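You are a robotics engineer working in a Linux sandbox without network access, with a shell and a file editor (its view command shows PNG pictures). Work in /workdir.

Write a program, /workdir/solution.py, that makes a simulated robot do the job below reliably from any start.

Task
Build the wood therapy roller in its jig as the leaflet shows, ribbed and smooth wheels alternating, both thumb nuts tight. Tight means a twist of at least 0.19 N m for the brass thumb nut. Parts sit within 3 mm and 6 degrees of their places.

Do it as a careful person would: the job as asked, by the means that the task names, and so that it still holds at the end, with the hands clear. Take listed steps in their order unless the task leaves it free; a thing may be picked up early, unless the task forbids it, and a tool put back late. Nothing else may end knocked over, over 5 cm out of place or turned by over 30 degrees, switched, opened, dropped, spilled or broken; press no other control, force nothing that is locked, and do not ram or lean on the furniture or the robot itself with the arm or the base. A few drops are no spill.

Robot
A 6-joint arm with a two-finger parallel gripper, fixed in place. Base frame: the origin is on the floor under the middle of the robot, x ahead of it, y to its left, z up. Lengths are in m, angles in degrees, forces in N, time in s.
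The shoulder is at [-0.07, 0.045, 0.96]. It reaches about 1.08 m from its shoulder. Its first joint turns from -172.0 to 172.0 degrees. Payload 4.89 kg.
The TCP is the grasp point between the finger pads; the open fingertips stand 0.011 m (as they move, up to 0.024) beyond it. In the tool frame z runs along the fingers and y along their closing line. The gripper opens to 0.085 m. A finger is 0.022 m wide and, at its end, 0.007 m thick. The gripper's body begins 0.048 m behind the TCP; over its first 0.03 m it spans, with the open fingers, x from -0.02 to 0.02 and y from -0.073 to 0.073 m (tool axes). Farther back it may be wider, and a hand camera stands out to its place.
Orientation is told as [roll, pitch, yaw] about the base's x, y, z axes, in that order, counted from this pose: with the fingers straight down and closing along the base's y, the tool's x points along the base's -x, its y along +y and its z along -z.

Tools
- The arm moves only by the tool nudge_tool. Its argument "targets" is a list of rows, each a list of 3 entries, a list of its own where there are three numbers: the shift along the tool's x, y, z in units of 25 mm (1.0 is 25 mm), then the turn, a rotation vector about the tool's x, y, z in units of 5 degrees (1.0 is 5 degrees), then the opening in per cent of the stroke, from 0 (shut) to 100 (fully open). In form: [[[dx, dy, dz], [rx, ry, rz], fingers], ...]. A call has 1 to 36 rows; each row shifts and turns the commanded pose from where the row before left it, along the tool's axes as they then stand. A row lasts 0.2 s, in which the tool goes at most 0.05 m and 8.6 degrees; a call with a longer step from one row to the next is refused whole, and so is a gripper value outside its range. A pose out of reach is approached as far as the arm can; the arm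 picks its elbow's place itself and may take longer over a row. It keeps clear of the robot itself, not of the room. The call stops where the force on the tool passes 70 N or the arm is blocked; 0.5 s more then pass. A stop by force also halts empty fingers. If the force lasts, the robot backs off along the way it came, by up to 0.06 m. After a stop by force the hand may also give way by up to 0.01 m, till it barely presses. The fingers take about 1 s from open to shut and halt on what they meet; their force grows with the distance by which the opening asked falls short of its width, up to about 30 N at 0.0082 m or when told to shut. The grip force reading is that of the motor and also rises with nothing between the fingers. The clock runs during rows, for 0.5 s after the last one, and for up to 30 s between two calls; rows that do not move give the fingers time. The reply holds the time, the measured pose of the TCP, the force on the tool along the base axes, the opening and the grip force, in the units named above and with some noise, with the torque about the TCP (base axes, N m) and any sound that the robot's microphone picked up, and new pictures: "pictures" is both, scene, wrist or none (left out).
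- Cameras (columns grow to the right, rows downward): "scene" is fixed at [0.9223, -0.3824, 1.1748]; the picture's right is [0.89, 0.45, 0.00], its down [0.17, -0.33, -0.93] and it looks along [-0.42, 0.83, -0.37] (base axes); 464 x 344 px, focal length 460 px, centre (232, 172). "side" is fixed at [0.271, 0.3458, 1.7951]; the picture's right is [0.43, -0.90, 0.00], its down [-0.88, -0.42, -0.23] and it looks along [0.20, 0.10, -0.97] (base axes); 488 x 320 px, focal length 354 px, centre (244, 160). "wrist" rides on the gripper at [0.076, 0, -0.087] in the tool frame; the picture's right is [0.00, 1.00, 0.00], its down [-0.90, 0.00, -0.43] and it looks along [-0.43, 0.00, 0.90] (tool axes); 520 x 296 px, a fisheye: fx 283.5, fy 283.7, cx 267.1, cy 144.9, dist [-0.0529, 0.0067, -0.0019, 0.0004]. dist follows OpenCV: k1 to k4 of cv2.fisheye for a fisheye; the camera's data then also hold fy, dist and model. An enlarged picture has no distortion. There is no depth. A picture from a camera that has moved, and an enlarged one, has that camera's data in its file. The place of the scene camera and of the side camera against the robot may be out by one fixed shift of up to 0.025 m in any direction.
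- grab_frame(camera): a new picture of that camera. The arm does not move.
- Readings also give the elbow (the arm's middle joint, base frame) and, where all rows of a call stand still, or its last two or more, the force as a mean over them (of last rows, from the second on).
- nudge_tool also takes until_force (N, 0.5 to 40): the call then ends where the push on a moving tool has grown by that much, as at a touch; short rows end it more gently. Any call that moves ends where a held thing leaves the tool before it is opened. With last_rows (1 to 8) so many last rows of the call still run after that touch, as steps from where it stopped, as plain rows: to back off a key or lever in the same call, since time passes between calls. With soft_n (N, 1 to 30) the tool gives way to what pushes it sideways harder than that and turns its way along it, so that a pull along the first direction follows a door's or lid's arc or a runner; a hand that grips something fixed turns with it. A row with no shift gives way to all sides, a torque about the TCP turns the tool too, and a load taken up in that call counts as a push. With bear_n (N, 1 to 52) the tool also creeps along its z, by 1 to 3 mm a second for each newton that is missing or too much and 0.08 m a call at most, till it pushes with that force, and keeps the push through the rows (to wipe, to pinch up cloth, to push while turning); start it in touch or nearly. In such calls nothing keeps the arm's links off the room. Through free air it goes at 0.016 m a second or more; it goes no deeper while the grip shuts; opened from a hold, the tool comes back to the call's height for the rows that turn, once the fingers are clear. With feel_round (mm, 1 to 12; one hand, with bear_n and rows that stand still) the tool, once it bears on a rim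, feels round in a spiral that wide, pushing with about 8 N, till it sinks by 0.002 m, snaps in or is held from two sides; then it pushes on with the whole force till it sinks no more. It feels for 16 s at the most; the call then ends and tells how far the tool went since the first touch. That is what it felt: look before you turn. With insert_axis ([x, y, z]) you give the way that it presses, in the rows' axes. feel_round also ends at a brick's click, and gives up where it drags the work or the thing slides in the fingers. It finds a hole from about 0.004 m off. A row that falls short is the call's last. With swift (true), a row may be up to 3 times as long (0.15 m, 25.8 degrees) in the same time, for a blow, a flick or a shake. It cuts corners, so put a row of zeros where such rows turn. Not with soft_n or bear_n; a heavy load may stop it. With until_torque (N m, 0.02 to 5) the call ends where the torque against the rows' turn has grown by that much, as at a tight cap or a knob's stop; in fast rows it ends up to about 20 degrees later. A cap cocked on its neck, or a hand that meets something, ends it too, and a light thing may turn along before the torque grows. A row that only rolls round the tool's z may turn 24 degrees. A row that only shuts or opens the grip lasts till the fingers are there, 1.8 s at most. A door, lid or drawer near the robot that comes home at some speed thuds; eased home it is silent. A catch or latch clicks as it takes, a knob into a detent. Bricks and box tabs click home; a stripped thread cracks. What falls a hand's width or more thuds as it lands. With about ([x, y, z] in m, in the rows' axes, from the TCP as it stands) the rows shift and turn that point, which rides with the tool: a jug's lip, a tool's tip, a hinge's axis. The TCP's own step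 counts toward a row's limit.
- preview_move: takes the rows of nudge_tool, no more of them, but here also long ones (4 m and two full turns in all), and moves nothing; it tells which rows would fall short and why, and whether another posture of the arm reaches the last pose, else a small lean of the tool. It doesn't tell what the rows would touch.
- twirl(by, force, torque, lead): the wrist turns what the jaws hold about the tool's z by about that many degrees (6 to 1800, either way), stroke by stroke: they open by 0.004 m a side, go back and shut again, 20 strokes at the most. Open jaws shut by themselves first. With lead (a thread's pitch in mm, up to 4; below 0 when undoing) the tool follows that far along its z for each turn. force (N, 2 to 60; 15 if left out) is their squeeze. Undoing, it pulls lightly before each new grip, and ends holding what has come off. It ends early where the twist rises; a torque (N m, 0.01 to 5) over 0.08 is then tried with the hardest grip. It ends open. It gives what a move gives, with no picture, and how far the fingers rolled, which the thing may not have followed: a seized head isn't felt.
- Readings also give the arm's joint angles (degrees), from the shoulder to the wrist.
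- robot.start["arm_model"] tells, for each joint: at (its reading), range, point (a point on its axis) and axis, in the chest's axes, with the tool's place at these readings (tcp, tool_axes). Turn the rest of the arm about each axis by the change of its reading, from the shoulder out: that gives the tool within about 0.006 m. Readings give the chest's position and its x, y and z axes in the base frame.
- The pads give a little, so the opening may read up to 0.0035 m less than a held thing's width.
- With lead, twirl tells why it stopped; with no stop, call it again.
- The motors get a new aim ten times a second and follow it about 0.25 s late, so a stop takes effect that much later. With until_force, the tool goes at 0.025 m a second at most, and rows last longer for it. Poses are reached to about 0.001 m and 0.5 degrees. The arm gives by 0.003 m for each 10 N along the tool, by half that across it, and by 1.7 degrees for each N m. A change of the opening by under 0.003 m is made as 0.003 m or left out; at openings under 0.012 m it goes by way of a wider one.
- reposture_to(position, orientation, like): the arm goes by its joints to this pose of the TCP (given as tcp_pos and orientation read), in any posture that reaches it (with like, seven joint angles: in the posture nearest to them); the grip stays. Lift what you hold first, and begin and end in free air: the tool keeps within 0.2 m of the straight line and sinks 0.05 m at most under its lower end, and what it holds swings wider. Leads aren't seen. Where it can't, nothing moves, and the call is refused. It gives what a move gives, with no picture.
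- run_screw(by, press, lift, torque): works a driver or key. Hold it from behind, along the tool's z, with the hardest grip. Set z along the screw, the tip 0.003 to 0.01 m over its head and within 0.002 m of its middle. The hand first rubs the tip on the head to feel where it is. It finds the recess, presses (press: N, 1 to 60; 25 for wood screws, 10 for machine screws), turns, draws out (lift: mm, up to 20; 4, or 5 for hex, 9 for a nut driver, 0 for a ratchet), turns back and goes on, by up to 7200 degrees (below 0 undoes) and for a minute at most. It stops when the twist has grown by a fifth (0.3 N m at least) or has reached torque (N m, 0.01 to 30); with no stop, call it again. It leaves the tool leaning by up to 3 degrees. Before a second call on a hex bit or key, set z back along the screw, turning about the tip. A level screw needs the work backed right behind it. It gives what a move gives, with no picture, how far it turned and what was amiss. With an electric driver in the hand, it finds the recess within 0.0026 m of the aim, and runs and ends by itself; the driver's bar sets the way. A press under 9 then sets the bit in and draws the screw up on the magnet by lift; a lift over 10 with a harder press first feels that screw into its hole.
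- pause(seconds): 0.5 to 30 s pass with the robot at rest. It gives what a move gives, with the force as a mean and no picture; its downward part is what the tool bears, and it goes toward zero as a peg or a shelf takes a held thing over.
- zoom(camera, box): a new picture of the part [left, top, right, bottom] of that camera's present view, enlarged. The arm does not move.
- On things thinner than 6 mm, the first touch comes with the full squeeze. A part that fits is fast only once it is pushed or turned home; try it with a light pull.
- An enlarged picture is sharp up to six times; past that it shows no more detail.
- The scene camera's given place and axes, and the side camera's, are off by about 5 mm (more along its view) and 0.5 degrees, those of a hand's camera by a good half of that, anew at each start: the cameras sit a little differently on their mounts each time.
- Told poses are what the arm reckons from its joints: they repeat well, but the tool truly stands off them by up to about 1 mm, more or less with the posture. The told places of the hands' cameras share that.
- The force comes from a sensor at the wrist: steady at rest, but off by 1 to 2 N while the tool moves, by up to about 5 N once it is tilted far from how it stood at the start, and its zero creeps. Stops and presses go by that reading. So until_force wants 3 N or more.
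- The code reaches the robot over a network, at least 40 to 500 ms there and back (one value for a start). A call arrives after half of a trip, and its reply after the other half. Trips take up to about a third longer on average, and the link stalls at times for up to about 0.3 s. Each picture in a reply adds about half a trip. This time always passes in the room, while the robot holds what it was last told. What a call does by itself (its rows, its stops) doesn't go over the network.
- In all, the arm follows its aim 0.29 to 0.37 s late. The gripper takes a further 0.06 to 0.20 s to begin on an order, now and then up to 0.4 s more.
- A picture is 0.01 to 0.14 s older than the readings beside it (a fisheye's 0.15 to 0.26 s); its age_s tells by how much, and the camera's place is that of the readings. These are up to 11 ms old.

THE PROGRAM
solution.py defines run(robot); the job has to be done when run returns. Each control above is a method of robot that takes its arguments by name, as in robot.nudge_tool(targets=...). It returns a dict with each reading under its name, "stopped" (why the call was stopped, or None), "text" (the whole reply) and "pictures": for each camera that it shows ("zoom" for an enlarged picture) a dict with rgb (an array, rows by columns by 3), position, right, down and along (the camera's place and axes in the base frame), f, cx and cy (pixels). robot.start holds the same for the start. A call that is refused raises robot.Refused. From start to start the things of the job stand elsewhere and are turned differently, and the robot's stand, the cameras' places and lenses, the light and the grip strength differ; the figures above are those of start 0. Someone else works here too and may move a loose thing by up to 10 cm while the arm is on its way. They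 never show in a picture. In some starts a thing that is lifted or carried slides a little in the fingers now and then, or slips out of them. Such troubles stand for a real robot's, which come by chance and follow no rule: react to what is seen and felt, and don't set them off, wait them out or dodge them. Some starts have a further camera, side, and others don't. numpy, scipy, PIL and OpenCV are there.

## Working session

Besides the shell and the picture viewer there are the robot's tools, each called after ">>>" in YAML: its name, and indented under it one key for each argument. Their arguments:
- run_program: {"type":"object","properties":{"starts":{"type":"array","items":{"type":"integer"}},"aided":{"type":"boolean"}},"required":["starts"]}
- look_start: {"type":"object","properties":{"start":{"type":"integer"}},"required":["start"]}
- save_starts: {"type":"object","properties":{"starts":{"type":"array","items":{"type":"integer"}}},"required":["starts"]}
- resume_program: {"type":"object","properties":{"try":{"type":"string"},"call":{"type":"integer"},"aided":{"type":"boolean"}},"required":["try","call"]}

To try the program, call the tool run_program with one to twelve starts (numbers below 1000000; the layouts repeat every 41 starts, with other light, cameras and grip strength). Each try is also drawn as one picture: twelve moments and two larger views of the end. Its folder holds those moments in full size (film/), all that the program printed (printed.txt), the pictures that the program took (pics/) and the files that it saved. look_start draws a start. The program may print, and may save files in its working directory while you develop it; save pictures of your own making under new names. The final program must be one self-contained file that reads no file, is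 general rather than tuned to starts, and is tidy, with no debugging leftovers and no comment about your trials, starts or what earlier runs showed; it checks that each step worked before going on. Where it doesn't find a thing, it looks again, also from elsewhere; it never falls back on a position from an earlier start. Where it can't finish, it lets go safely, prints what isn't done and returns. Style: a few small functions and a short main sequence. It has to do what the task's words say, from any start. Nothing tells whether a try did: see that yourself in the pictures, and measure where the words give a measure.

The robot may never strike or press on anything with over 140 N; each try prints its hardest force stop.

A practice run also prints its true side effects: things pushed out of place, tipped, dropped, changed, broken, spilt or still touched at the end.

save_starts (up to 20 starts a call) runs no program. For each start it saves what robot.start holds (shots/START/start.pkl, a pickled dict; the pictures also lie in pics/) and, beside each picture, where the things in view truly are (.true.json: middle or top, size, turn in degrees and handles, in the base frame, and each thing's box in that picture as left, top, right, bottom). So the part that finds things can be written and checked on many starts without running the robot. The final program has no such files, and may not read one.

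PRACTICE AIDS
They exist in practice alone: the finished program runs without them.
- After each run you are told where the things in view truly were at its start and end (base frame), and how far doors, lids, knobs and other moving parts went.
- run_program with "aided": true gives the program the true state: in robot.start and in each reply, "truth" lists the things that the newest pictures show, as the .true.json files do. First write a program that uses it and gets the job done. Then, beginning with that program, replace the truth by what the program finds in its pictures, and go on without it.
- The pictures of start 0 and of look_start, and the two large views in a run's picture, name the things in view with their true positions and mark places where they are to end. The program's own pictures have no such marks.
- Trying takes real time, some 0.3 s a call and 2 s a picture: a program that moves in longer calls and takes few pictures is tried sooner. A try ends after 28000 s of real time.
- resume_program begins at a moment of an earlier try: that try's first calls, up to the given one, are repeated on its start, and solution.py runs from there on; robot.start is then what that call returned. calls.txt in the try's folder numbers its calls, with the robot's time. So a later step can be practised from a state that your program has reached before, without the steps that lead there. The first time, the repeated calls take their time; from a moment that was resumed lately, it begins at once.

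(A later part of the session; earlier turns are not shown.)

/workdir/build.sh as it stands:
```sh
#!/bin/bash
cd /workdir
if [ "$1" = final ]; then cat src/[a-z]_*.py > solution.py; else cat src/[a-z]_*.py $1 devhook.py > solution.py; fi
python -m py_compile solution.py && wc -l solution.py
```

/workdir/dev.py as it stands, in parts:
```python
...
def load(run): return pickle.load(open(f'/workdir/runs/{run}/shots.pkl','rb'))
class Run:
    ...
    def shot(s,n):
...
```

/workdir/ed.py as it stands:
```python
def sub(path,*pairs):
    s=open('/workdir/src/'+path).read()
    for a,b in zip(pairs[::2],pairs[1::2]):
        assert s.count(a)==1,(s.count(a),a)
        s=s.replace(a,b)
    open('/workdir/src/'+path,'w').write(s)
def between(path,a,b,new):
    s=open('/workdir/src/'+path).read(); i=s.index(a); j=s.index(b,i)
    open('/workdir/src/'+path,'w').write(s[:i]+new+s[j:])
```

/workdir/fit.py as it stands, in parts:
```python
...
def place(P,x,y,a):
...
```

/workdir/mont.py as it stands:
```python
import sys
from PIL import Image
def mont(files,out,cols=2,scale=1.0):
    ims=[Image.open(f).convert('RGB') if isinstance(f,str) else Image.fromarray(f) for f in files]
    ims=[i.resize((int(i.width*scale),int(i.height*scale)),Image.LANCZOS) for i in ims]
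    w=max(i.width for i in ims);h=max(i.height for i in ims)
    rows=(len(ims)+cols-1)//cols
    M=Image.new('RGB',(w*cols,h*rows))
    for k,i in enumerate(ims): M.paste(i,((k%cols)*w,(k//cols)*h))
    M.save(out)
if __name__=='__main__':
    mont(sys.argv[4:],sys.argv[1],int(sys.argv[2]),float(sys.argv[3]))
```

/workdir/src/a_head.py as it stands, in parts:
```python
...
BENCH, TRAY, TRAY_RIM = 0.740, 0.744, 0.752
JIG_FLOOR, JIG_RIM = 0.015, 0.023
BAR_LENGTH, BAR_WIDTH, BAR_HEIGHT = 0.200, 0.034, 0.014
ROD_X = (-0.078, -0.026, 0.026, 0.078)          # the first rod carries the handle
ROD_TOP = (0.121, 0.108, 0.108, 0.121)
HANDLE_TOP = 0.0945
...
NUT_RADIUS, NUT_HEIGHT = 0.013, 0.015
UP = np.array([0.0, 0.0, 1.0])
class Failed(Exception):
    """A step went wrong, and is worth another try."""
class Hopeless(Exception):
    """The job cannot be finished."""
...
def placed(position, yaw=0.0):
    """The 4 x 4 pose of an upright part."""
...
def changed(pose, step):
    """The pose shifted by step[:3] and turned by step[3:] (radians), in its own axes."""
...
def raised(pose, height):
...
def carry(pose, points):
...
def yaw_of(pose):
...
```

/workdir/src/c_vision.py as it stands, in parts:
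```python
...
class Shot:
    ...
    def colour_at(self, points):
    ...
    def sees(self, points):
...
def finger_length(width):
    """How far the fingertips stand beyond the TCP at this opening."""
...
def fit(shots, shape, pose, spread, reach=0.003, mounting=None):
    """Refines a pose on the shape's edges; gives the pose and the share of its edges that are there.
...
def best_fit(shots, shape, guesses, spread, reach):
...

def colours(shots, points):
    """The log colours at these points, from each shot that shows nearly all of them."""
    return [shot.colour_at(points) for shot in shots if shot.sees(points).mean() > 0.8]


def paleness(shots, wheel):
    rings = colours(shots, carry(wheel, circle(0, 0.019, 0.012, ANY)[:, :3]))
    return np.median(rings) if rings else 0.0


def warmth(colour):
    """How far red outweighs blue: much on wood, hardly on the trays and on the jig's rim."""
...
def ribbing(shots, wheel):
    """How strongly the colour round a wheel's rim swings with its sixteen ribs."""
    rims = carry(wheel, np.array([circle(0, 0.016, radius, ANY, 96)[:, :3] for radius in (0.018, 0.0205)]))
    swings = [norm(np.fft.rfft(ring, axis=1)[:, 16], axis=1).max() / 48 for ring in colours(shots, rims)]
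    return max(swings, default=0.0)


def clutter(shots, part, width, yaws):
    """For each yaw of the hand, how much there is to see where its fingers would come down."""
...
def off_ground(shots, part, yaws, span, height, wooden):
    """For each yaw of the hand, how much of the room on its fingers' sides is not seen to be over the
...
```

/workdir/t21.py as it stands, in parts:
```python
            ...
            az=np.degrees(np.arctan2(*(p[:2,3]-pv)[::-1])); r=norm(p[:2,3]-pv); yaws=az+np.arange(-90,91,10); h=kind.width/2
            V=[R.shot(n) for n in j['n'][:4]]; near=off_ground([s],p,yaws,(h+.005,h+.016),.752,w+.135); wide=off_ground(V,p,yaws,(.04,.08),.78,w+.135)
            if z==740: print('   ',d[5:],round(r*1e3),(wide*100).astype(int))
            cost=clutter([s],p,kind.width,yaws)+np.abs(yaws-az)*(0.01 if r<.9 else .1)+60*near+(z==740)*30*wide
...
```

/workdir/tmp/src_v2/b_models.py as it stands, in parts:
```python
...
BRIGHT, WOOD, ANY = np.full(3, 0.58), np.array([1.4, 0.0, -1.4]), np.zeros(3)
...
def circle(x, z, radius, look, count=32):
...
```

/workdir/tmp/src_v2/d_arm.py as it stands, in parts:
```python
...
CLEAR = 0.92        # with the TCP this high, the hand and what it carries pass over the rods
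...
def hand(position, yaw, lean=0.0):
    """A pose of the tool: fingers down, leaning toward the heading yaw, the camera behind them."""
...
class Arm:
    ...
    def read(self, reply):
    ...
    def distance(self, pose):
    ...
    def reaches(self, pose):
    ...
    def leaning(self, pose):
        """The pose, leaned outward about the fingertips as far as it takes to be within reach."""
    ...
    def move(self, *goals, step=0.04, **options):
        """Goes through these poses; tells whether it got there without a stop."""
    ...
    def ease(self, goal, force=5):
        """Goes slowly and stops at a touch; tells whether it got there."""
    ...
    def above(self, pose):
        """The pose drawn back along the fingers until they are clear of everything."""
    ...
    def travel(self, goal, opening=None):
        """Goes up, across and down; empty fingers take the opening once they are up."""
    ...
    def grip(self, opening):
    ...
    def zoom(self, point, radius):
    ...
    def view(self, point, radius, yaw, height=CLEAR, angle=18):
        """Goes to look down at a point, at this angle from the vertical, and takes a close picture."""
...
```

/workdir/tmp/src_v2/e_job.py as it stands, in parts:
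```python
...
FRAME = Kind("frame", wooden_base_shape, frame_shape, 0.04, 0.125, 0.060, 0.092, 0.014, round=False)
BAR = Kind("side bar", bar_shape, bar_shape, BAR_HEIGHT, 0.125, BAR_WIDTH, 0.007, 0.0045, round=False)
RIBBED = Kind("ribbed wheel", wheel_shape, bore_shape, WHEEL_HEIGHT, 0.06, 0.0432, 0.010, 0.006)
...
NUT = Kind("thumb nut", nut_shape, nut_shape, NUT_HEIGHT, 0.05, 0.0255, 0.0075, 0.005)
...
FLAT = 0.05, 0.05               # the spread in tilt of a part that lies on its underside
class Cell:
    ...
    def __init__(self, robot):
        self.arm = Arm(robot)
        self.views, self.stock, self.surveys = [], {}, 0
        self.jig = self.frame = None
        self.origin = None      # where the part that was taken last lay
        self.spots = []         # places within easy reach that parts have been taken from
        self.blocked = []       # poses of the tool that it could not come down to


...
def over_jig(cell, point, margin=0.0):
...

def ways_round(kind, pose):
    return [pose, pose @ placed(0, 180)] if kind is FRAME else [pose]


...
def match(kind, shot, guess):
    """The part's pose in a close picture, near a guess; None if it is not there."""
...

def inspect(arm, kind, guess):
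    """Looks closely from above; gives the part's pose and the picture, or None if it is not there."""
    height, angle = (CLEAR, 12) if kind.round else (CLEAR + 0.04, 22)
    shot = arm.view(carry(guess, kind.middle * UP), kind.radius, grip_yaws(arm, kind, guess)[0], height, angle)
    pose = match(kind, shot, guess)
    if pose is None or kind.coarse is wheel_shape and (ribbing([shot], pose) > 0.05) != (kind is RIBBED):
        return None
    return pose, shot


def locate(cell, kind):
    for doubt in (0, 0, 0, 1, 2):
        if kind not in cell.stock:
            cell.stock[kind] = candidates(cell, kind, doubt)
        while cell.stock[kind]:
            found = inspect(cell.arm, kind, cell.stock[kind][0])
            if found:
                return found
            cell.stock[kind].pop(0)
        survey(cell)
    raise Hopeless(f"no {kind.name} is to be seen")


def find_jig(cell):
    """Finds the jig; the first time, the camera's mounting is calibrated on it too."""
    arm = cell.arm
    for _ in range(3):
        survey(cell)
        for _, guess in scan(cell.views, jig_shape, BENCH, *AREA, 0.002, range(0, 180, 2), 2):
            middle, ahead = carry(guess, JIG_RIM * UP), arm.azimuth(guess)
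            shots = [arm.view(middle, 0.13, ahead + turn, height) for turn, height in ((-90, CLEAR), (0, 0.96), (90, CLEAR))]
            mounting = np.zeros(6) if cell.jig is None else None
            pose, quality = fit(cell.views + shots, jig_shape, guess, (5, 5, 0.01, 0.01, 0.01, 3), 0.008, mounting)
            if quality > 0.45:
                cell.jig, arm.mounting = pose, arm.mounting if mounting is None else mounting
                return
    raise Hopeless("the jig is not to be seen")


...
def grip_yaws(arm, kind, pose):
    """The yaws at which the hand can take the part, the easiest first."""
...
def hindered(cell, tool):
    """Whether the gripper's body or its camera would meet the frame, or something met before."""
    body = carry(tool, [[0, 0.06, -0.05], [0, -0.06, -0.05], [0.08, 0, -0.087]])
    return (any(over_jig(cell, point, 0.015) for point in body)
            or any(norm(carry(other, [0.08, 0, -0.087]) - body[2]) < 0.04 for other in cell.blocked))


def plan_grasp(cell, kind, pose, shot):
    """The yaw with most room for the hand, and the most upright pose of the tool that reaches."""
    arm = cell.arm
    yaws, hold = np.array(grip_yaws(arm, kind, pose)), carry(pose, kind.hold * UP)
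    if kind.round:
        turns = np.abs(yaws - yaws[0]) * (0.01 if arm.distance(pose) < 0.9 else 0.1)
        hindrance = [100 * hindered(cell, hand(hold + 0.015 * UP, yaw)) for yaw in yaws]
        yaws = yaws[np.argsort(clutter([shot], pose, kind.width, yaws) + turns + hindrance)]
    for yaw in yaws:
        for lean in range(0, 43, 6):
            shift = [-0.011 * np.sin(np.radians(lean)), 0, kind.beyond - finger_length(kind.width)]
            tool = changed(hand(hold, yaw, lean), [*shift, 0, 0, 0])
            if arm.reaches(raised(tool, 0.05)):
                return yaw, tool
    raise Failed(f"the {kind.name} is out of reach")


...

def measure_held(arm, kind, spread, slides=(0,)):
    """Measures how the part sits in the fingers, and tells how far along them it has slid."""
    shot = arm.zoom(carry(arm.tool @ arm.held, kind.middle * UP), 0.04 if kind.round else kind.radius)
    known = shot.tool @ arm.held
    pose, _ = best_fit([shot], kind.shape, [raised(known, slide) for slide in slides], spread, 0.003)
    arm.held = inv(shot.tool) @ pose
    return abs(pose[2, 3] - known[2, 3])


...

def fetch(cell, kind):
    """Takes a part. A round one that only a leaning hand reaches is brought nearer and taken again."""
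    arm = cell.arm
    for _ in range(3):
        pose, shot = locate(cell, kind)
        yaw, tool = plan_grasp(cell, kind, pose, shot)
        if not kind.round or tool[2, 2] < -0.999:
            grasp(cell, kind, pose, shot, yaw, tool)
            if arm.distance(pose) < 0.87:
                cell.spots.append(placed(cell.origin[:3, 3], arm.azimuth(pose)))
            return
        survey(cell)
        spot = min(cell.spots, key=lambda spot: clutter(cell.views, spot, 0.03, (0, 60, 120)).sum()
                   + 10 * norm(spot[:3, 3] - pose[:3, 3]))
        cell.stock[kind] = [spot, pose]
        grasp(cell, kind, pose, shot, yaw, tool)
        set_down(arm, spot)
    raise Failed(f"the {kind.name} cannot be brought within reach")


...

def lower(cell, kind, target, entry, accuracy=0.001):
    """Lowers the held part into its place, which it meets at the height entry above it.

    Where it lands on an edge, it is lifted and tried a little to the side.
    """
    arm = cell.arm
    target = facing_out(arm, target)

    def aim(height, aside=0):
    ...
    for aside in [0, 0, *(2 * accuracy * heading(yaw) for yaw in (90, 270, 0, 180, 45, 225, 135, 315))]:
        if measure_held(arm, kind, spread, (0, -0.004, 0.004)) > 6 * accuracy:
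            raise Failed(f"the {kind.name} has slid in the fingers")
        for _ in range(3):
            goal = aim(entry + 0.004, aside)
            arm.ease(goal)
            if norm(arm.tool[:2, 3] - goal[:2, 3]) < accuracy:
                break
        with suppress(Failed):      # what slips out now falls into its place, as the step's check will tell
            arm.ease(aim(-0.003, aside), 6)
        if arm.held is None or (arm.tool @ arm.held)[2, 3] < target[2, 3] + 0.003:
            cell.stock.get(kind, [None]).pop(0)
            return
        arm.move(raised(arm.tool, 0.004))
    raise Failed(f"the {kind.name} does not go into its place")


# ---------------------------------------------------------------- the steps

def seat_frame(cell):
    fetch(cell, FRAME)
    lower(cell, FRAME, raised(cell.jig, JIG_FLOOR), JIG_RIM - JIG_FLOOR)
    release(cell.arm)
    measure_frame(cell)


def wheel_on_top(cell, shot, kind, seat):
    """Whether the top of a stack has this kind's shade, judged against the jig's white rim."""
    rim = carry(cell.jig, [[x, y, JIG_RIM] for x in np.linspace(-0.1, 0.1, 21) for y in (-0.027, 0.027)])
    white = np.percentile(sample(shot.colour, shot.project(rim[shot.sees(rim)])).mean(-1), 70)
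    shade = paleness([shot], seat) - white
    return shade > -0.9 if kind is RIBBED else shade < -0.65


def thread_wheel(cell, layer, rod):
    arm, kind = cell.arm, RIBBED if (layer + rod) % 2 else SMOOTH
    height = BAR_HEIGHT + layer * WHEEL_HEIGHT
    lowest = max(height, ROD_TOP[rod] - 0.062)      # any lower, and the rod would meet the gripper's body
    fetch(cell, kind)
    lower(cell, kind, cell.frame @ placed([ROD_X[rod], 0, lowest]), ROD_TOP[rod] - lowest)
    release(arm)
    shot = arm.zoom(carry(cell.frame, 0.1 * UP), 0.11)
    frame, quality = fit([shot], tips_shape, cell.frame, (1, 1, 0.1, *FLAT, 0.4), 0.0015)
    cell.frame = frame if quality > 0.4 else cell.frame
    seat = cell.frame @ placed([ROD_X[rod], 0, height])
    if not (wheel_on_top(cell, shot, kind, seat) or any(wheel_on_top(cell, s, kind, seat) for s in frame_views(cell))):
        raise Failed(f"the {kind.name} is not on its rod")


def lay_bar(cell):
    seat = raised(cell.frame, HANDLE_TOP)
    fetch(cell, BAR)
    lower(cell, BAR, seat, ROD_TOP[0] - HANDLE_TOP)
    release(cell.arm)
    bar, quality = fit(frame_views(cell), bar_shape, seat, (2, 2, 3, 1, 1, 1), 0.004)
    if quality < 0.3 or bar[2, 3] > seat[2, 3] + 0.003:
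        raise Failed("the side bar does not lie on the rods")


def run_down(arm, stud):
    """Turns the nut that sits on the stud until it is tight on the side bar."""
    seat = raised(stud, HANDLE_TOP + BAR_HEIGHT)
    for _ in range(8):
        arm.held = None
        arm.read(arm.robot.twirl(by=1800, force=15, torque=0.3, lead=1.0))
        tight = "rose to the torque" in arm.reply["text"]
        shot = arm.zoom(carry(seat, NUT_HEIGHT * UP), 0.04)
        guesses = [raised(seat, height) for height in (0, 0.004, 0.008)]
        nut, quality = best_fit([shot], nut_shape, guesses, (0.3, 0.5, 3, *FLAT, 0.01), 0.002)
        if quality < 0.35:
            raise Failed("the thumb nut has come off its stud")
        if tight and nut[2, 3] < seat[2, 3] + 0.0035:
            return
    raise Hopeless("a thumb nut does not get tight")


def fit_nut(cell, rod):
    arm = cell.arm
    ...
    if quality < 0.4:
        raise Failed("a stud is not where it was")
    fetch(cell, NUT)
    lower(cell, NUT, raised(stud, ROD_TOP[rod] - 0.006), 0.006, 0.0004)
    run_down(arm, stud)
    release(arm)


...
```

View /workdir/tmp/a.png

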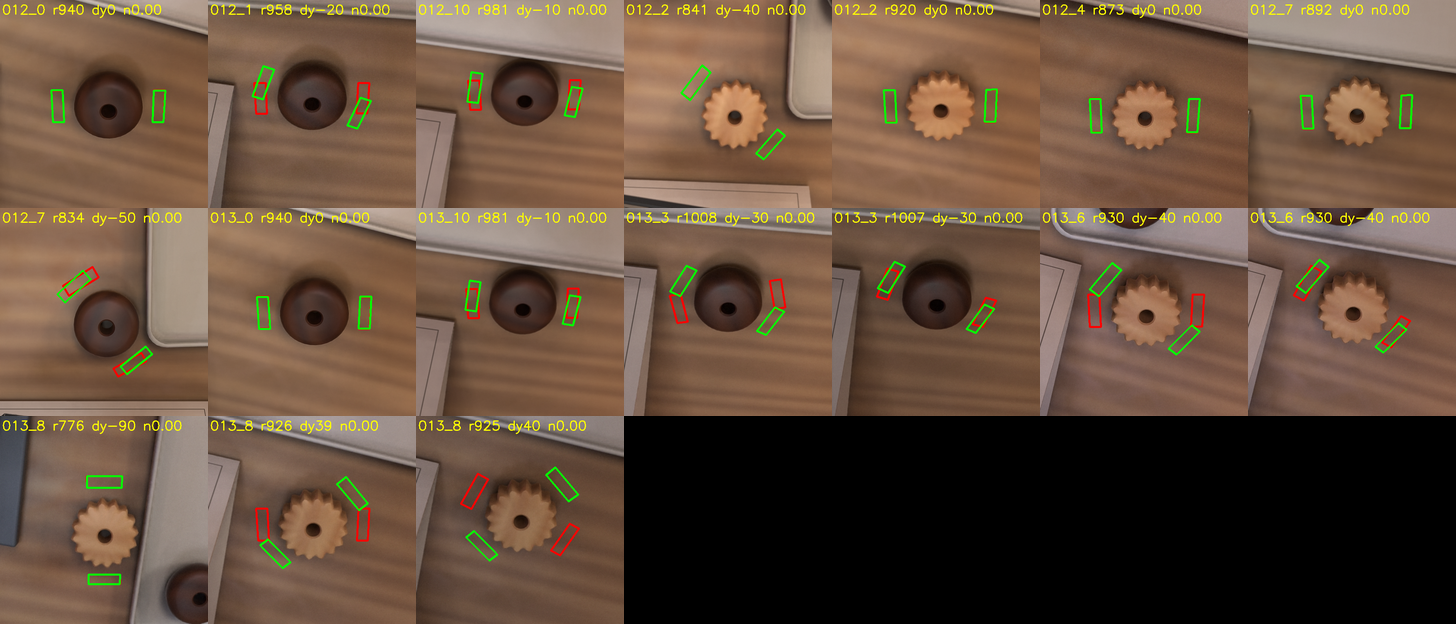

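```bash
cd /workdir && sed -i 's/wide=off_ground(V,p,yaws,(.04,.08),.78,w+.135)/wide=sum(off_ground(V,p,yaws,(.04,.08),hh,w+.135) for hh in (.78,.82))/; s/round(r\*1e3),(wide\*100).astype(int))/round(r*1e3),(wide*100).astype(int),(30*wide+clutter([s],p,kind.width,yaws)+np.abs(yaws-az)*(0.01 if r<.9 else .1)+60*near).argmin()*10-90)/' t21.py && python t21.py
cat > t22.py <<'E'
from dev import *
# ribbing at the seat after each release: with the wheel, and on the bare base
pos=[];neg=[]
for d in sorted(glob.glob('runs/01[23]*')):
    R=Run(d[5:]); F=[f for f in R.fits if f['who']=='thread_wheel']
    for i,f in enumerate(F[:3]):
        s=R.shot(f['n'][0]); fr=f['pose'] if f['q']>.4 else f['prior']
        if i!=1: pos.append(ribbing([s],fr@placed([ROD_X[i+1],0,BAR_HEIGHT])))
        if i<2: neg.append(ribbing([s],fr@placed([ROD_X[3],0,BAR_HEIGHT])))
print(np.sort(pos).round(3)*100,np.sort(neg).round(3)*100)
E
python t22.py
```

```text
    012_start0 940 [0 0 0 0 0 0 0 0 0 0 0 0 0 0 0 0 0 0 0] 0
    012_start1 959 [ 0  0  0  0  0  0  0  9 27 43 52 60 41 14  1  0  0  0  0] -20
    012_start10 982 [ 0  6 19 20  4  0  0  0  2  9 15 17 15 13 25 23  7  0  0] -10
    012_start2 841 [197 195 149  71  14   0   0   0   2  24  38  36  70  91  77  44  52 115 197] -40
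    012_start2 920 [0 0 0 0 0 0 0 0 0 0 0 0 0 0 0 0 0 0 0] 0
    012_start4 874 [0 0 0 0 0 0 0 0 0 0 0 0 0 0 0 0 0 0 0] 0
    012_start7 893 [ 7  9 14  8  0  0  0  0  0  0  0  0  0  2 12 24 23 11  7] 0
    012_start7 835 [ 75 110 151 165 114  37   3   0   0  15  57 104 111 135 144 115  72  57  75] 80
    013_start0 940 [0 0 0 0 0 0 0 0 0 0 0 0 0 0 0 0 0 0 0] 0
    013_start10 982 [ 0  3 16 20  4  0  0  0  2 10 16 21 15 13 23 22  6  0  0] -10
    013_start3 1008 [  0   0   0   0   0   1  16  50  79  95 101  92  63  26   3   0   0   0   0] -30
    013_start3 1008 [ 0  0  0  0  0  1 15 47 76 92 96 89 63 24  3  0  0  0  0] -30
    013_start6 931 [  0   0   0   0   0  13  56  85 109 111  97  73  40  11   1   0   1   1   0] -40
    013_start6 931 [  0   0   0   0   0  13  56  85 109 111  97  74  40  11   1   0   1   1   0] -40
    013_start8 777 [  5  14  31  23  14   6   0   2   8  27  63 103 122 136 115  49   7   3   5] 80
    013_start8 926 [ 0  0  0  0  1 16 46 70 81 88 74 52 22  4  0  0  0  0  0] 50
    013_start8 926 [ 0  0  0  0  1 15 45 70 81 87 74 50 22  4  0  0  0  0  0] 50
17
[ 7.1  8.1  8.7  9.8  9.9 10.1 10.1 10.7 10.8 11.3 11.5 11.5 11.6 11.8 11.9 12.  12.1 12.5 13.1 13.3 13.3 13.7 13.9 14.1 15.2 15.2 16.4 17.1 17.4 19.9] [ 0.   0.   0.   1.7  2.7  2.9  3.8  3.9  3.9  4.   4.3  5.   5.   5.3  5.8  6.9  7.1  7.3  7.4  9.4 10.7 16.1 16.5 18.2 19.3 28.6 30.7 31.9 32.6 36. ]
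```

```bash
cd /workdir && cat > t22.py <<'E'
from dev import *
pos=[];neg=[]
for d in sorted(glob.glob('runs/01[23]*')):
    R=Run(d[5:]); F=[f for f in R.fits if f['who']=='thread_wheel']
    j=R.fits[0]; S=[R.shot(n) for n in j['n'][-3:]]
    rim=carry(j['pose'],[[x,y,JIG_RIM] for x in np.linspace(-.1,.1,21) for y in(-.027,.027)])
    w=np.median(np.concatenate([warmth(s.colour_at(rim[s.sees(rim)])) for s in S]))+.135
    for i,f in enumerate(F[:3]):
        s=R.shot(f['n'][0]); fr=f['pose'] if f['q']>.4 else f['prior']
        def sh(rod):
            P=carry(fr@placed([ROD_X[rod],0,BAR_HEIGHT]),circle(0,0.019,0.017,ANY)[:,:3]); v=s.sees(P)
            return (warmth(s.colour_at(P))>w)[v].mean() if v.mean()>.8 else -1
        if i!=1: pos.append(sh(i+1))
        if i<2: neg.append(sh(3))
print(np.sort(pos).round(2)*100,np.sort(neg).round(2)*100)
E
python t22.py
```

```text
[ 97.  97.  97.  97.  97.  97.  97. 100. 100. 100. 100. 100. 100. 100. 100. 100. 100. 100. 100. 100. 100. 100. 100. 100. 100. 100. 100. 100. 100. 100.] [-100. -100.   41.   41.   41.   47.   47.   50.   53.   56.   78.   78.   79.   79.   81.   81.   81.   81.   81.   83.   84.   84.   84.   84.   84.   85.   85.   85.
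   86.   86.]
```

```bash
cd /workdir && python - <<'E'
from ed import *
sub('e_job.py',
"""        self.jig = self.frame = None
""","""        self.jig = self.frame = None
        self.wooden = 0.0       # the warmth of colour that tells wood from a tray in this light
""",
"def ways_round(kind, pose):",'''def rim_colours(jig, shot):
    rim = carry(jig, [[x, y, JIG_RIM] for x in np.linspace(-0.1, 0.1, 21) for y in (-0.027, 0.027)])
    return shot.colour_at(rim)[shot.sees(rim)]


def ways_round(kind, pose):''',
"found = inspect(cell.arm, kind, cell.stock[kind][0])","found = inspect(cell, kind, cell.stock[kind][0])",
"""                cell.jig, arm.mounting = pose, arm.mounting if mounting is None else mounting
""","""                if cell.jig is None:
                    arm.mounting = mounting
                    cell.wooden = np.median(warmth(np.vstack([rim_colours(pose, shot) for shot in shots]))) + 0.135
                cell.jig = pose
""",
'''the first time, the camera's mounting is calibrated on it too."""''','''the first time, the camera's mounting and colours are calibrated on it too."""''')
between('e_job.py','def inspect(','def locate(','''def inspect(cell, kind, guess):
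    """Looks closely from above; gives the part's pose and the picture, or None if it is not there."""
    arm = cell.arm
    height, angle = (CLEAR, 12) if kind.round else (CLEAR + 0.04, 22)
    shot = arm.view(carry(guess, kind.middle * UP), kind.radius, grip_yaws(arm, kind, guess)[0], height, angle)
    pose = match(kind, shot, guess)
    if pose is None or kind.coarse is wheel_shape and (ribbing([shot], pose) > 0.05) != (kind is RIBBED):
        return None
    if kind.round:      # the colour of the ground round it tells its height
        ground = shot.colour_at(ring(pose, kind.middle / 2, kind.width / 2 + 0.008))
        pose[2, 3] = BENCH if np.median(warmth(ground)) > cell.wooden else TRAY
        pose, _ = fit([shot], kind.shape, pose, (3, 3, 0.1, *FLAT, 0.01))
    return pose, shot


''')
sub('c_vision.py',"def colours(shots, points):",'''def ring(part, height, radius, count=32):
    return carry(part, circle(0, height, radius, ANY, count)[:, :3])


def colours(shots, points):''',
"colours(shots, carry(wheel, circle(0, 0.019, 0.012, ANY)[:, :3]))","colours(shots, ring(wheel, 0.019, 0.012))",
"""    rims = carry(wheel, np.array([circle(0, 0.016, radius, ANY, 96)[:, :3] for radius in (0.018, 0.0205)]))
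    swings = [norm(np.fft.rfft(ring, axis=1)[:, 16], axis=1).max() / 48 for ring in colours(shots, rims)]
""","""    rims = np.array([ring(wheel, 0.016, radius, 96) for radius in (0.018, 0.0205)])
    swings = [norm(np.fft.rfft(seen, axis=1)[:, 16], axis=1).max() / 48 for seen in colours(shots, rims)]
""")
between('e_job.py','def plan_grasp(','def measure_held(','''def gripping(kind, pose, yaw, lean=0):
    """The pose of the tool at which its pads hold the part."""
    shift = [-0.011 * np.sin(np.radians(lean)), 0, kind.beyond - finger_length(kind.width)]
    return changed(hand(carry(pose, kind.hold * UP), yaw, lean), [*shift, 0, 0, 0])


def over_rim(kind, pose):
    """How much higher the hand has to take a part for its fingertips to pass over a tray's rim."""
    return max(TRAY_RIM + 0.001 - (pose[2, 3] + kind.hold - kind.beyond), 0)


def plan_grasp(cell, kind, pose, shot):
    """The yaw with most room for the hand, and the most upright pose of the tool that reaches."""
    arm = cell.arm
    yaws = np.array(grip_yaws(arm, kind, pose))
    costs = astride = np.zeros(len(yaws))
    if kind.round:
        astride = off_ground([shot], pose, yaws, kind.width / 2 + np.array([0.005, 0.016]), TRAY_RIM, cell.wooden)
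        costs = (clutter([shot], pose, kind.width, yaws) + 60 * astride
                 + np.abs(yaws - yaws[0]) * (0.01 if arm.distance(pose) < 0.9 else 0.1)
                 + [100 * hindered(cell, gripping(kind, pose, yaw)) for yaw in yaws])
        if pose[2, 3] < TRAY - 0.002:       # on the bench, the leaflet's stand may be in the way
            costs += 30 * sum(off_ground(cell.views, pose, yaws, (0.04, 0.08), z, cell.wooden) for z in (0.78, 0.82))
    for k in np.argsort(costs):
        for lean in range(0, 43, 6):
            tool = raised(gripping(kind, pose, yaws[k], lean), over_rim(kind, pose) * (astride[k] > 0.1))
            if arm.reaches(raised(tool, 0.05)):
                return yaws[k], tool
    raise Failed(f"the {kind.name} is out of reach")


def come_down(cell, goal, yaw, margin=0.003):
    if not cell.arm.ease(goal) and cell.arm.tool[2, 3] > goal[2, 3] + margin:
        cell.blocked.append(hand(goal[:3, 3], yaw))
        raise Failed("the hand met something beside a part")


def grasp(cell, kind, pose, shot, yaw, tool):
    """Takes a part that has just been inspected, and lifts it a little."""
    arm, turn = cell.arm, 0.01 if kind.round else 1
    arm.travel(arm.above(raised(tool, 0.05)), kind.width + 0.014)
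    come_down(cell, raised(tool, 0.05), yaw)
    closer = arm.zoom(carry(pose, kind.middle * UP), kind.radius)
    seen = match(kind, closer, pose)
    if seen is None or norm(seen[:3, 3] - pose[:3, 3]) > 0.006:
        raise Failed(f"the {kind.name} has been moved")
    seen, _ = fit([shot, closer], kind.shape, pose, (3, 3, 0.1 if kind.round else 3, *FLAT, turn))
    tool = placed(seen[:3, 3] - pose[:3, 3]) @ tool
    come_down(cell, raised(tool, 0.015), yaw)
    come_down(cell, tool, yaw)
    arm.grip(0)
    if 0.0018 < arm.width - kind.width < 0.008:     # a tray's rim is between the fingers too
        arm.grip(kind.width + 0.014)
        arm.ease(raised(tool, over_rim(kind, pose)))
        arm.grip(0)
    if not -0.005 < arm.width - kind.width < 0.0018:
        raise Failed(f"the fingers missed the {kind.name}")
    cell.origin = placed(seen[:3, 3], yaw) if kind.round else seen
    arm.held, arm.held_width = inv(arm.tool) @ cell.origin, arm.width
    arm.held[1, 3] = 0
    measure_held(arm, kind, (1, 1, 0.2, *FLAT, turn))
    arm.move(raised(arm.tool, 0.03), step=0.015)


''')
sub('e_job.py','''        with suppress(Failed):      # what slips out now falls into its place, as the step's check will tell
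            arm.ease(aim(-0.003, aside), 6)
        if arm.held is None or (arm.tool @ arm.held)[2, 3] < target[2, 3] + 0.003:
            cell.stock.get(kind, [None]).pop(0)
            return
''','''        arm.ease(aim(-0.003, aside), 6)
        if (arm.tool @ arm.held)[2, 3] < target[2, 3] + 0.003:
            return
''',
'''does not go into its place")
''','''does not go into its place")


def bring(cell, kind, *place):
    """Fetches a part and lowers it. One that slips out over the jig may well fall into its place."""
    fetch(cell, kind)
    try:
        lower(cell, kind, *place)
    except Failed:
        if cell.arm.held is not None or not over_jig(cell, cell.arm.tool[:3, 3]):
            raise
    cell.stock[kind].pop(0)
''',
"def lower(cell, kind, target, entry, accuracy=0.001):","def lower(cell, kind, target, entry, accuracy=0.001):",
"""    fetch(cell, FRAME)
    lower(cell, FRAME,""","    bring(cell, FRAME,",
"""    fetch(cell, kind)
    lower(cell, kind, cell.frame""","    bring(cell, kind, cell.frame",
"""    fetch(cell, BAR)
    lower(cell, BAR,""","    bring(cell, BAR,",
"""    fetch(cell, NUT)
    lower(cell, NUT, raised(stud, ROD_TOP[rod] - 0.006), 0.006, 0.0004)
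""","""    start = raised(stud, ROD_TOP[rod] - 0.006)
    bring(cell, NUT, start, 0.006, 0.0004)
    if arm.held is None:
        arm.grip(NUT.width + 0.014)
        arm.ease(arm.leaning(gripping(NUT, start, yaw_of(arm.tool) + 180)))
""")
between('e_job.py','def wheel_on_top(','def thread_wheel(','''def wheel_on_top(cell, shot, kind, seat):
    """Whether the top of a stack is a wheel of this kind's shade, judged against the jig's white rim."""
    shade = paleness([shot], seat) - np.percentile(rim_colours(cell.jig, shot).mean(-1), 70)
    covered = (warmth(shot.colour_at(ring(seat, 0.019, 0.017))) > cell.wooden).mean()
    return shade > -0.9 and covered > 0.88 if kind is RIBBED else shade < -0.65


''')
between('e_job.py','def run_down(','def fit_nut(','''def run_down(arm, stud):
    """Turns the nut that sits on the stud until it is tight on the side bar."""
    seat, tight = raised(stud, HANDLE_TOP + BAR_HEIGHT), False
    arm.held = None
    for _ in range(9):
        shot = arm.zoom(carry(seat, NUT_HEIGHT * UP), 0.04)
        guesses = [raised(seat, height) for height in (0, 0.004, 0.008)]
        nut, quality = best_fit([shot], nut_shape, guesses, (0.3, 0.5, 3, *FLAT, 0.01), 0.002)
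        if quality < 0.35:
            raise Failed("the thumb nut is not on its stud")
        if tight and nut[2, 3] < seat[2, 3] + 0.0035:
            return
        arm.read(arm.robot.twirl(by=1800, force=15, torque=0.3, lead=1.0))
        tight = "rose to the torque" in arm.reply["text"]
    raise Hopeless("a thumb nut does not get tight")


''')
E
grep -h "fit run_down" runs/01[23]*/log.txt | awk '{print $10}' | sort | tr '\n' ' '; echo; grep -h -A3 "fit_nut" runs/013_start0/log.txt | head -5; grep -h "fit measure_held nut" runs/01[23]*/log.txt | grep -o "q[0-9.]*" | sort | tr '\n' ' '
```

```text
q0.10 q0.12 q0.12 q0.12 q0.14 q0.14 q0.16 q0.17 q0.17 q0.17 q0.19 q0.19 q0.19 q0.19 q0.19 q0.20 q0.20 q0.20 q0.21 q0.23 q0.23 q0.24 q0.24 q0.24 q0.24 q0.25 q0.25 q0.26 q0.28 q0.29 q0.30 q0.30 q0.31 q0.34 q0.34 q0.35 q0.35 q0.35 q0.36 q0.36 q0.38 q0.39 q0.39 q0.39 q0.40 q0.42 q0.44 q0.45 q0.45 q0.47 q0.49 q0.50 q0.54 q0.55 q0.55 q0.57 q0.59 q0.64 q0.64 q0.69 q0.69 q0.69 q0.72 q0.72 q0.72 q0.72 q0.74 q0.75 q0.75 q0.75 q0.75 q0.75 q0.76 q0.76 q0.76 q0.76 q0.78 q0.78 q0.78 q0.78 q0.78 q0.79 q0.79 q0.79 q0.79 q0.79 q0.80 q0.80 q0.81 q0.81 q0.81 q0.82 q0.84 q0.84 q0.84 q0.84 q0.84 q0.84 q0.84 q0.86 q0.86 q0.86 q0.88 q0.88 q0.88 q0.88 q0.88 q0.88 q0.88 q0.89 q0.89 q0.89 q0.89 q0.90 q0.90 q0.90 q0.90 q0.93 q0.93 q0.93 q0.93 q0.93 q0.93 q0.93 q0.93 q0.93 q0.94 q0.94 q0.95 q0.95 q0.95 q0.95 q0.95 q0.95 q0.95 q0.95 q0.95 q0.95 q0.96 q0.96 q0.96 q0.96 q0.97 q0.97 q0.97 q0.97 q0.99 q0.99 q0.99 q0.99 
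fit_nut 0
    #316 t579 rows9 g100  -> [704.9 483.8 920.2] [0.0, -0.1, 104.7] w85.3 F[-0.4, 0.1, 0.3] 
    #318 t584 rows21 g100  -> [741.7 430.3 920.3] [0.1, -0.2, -35.7] w85.3 F[0.0, 0.3, 0.1] 
  fit fit_nut stud_shape [317, 319] [713.4 450.2 757.1 y171.9 t0.1] q0.98 step [ 0.1 -0.   1.2] true ribbed pale wheel d=[51.4 -7.8] dz=-11.9 yaw-132 tilt0
   candidates [(860, 197), (800, 144)]
q0.76 q0.77 q0.77 q0.77 q0.78 q0.79 q0.81 q0.81 q0.83 q0.83 q0.83 q0.83 q0.83 q0.84 q0.84 q0.85 q0.87 q0.89 q0.89 q0.89 q0.90 q0.90 q0.90 q0.90 q0.90 q0.90 q0.90 q0.90 q0.90 q0.92 q0.92 q0.92 q0.94 q0.94 q0.94 q0.94 q0.94 q0.95 q0.95 q0.95 q0.95 q0.97 q0.97 q0.97 q0.97 q0.97 q0.97 q0.97 q0.97 q0.98 q0.98 q0.98 q0.98 q0.98 q0.99 q1.00 q1.00 q1.00 q1.00 q1.00 q1.00 q1.00 q1.00 q1.00 q1.00 q1.00 q1.00 q1.00 q1.00 q1.00 
```

```bash
cd /workdir && python - <<'E'
from ed import *
sub('e_job.py',"or any(norm(carry(other, [0.08, 0, -0.087]) - body[2]) < 0.04 for other in cell.blocked))","or any(norm(place - body[2, :2]) < 0.04 for place in cell.blocked))",
"body = carry(tool, [[0, 0.06, -0.05], [0, -0.06, -0.05], [0.08, 0, -0.087]])","body = carry(tool, [[0, 0.06, -0.05], [0, -0.06, -0.05], cell.arm.eye[:3, 3]])",
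"""def come_down(cell, goal, yaw, margin=0.003):
    if not cell.arm.ease(goal) and cell.arm.tool[2, 3] > goal[2, 3] + margin:
        cell.blocked.append(hand(goal[:3, 3], yaw))
""","""def come_down(cell, goal, yaw):
    arm = cell.arm
    if not arm.ease(goal) and arm.tool[2, 3] > goal[2, 3] + 0.003:
        cell.blocked.append((hand(goal[:3, 3], yaw) @ arm.eye)[:2, 3])
""",
"self.blocked = []       # poses of the tool that it could not come down to","self.blocked = []       # where the camera was each time the hand could not come down",
"""        if quality < 0.35:
            raise Failed("the thumb nut""","""        if quality < 0.45:
            raise Failed("the thumb nut""")
E
python - <<'E'
from dev import *
import collections
b=collections.defaultdict(float)
for d in sorted(glob.glob('runs/01[23]*')):
    for f in pickle.load(open(d+'/meta.pkl','rb'))[1]:
        if f['who']=='run_down': b[d,f['n'][0]]=max(b[d,f['n'][0]],f['q'])
print(np.sort(list(b.values()))[:8])
E
./build.sh; python -m pyflakes solution.py 2>&1 | head
```

```text
[0.19 0.72 0.72 0.75 0.75 0.75 0.76 0.76]
1058 solution.py
python3.13: No module named pyflakes
```

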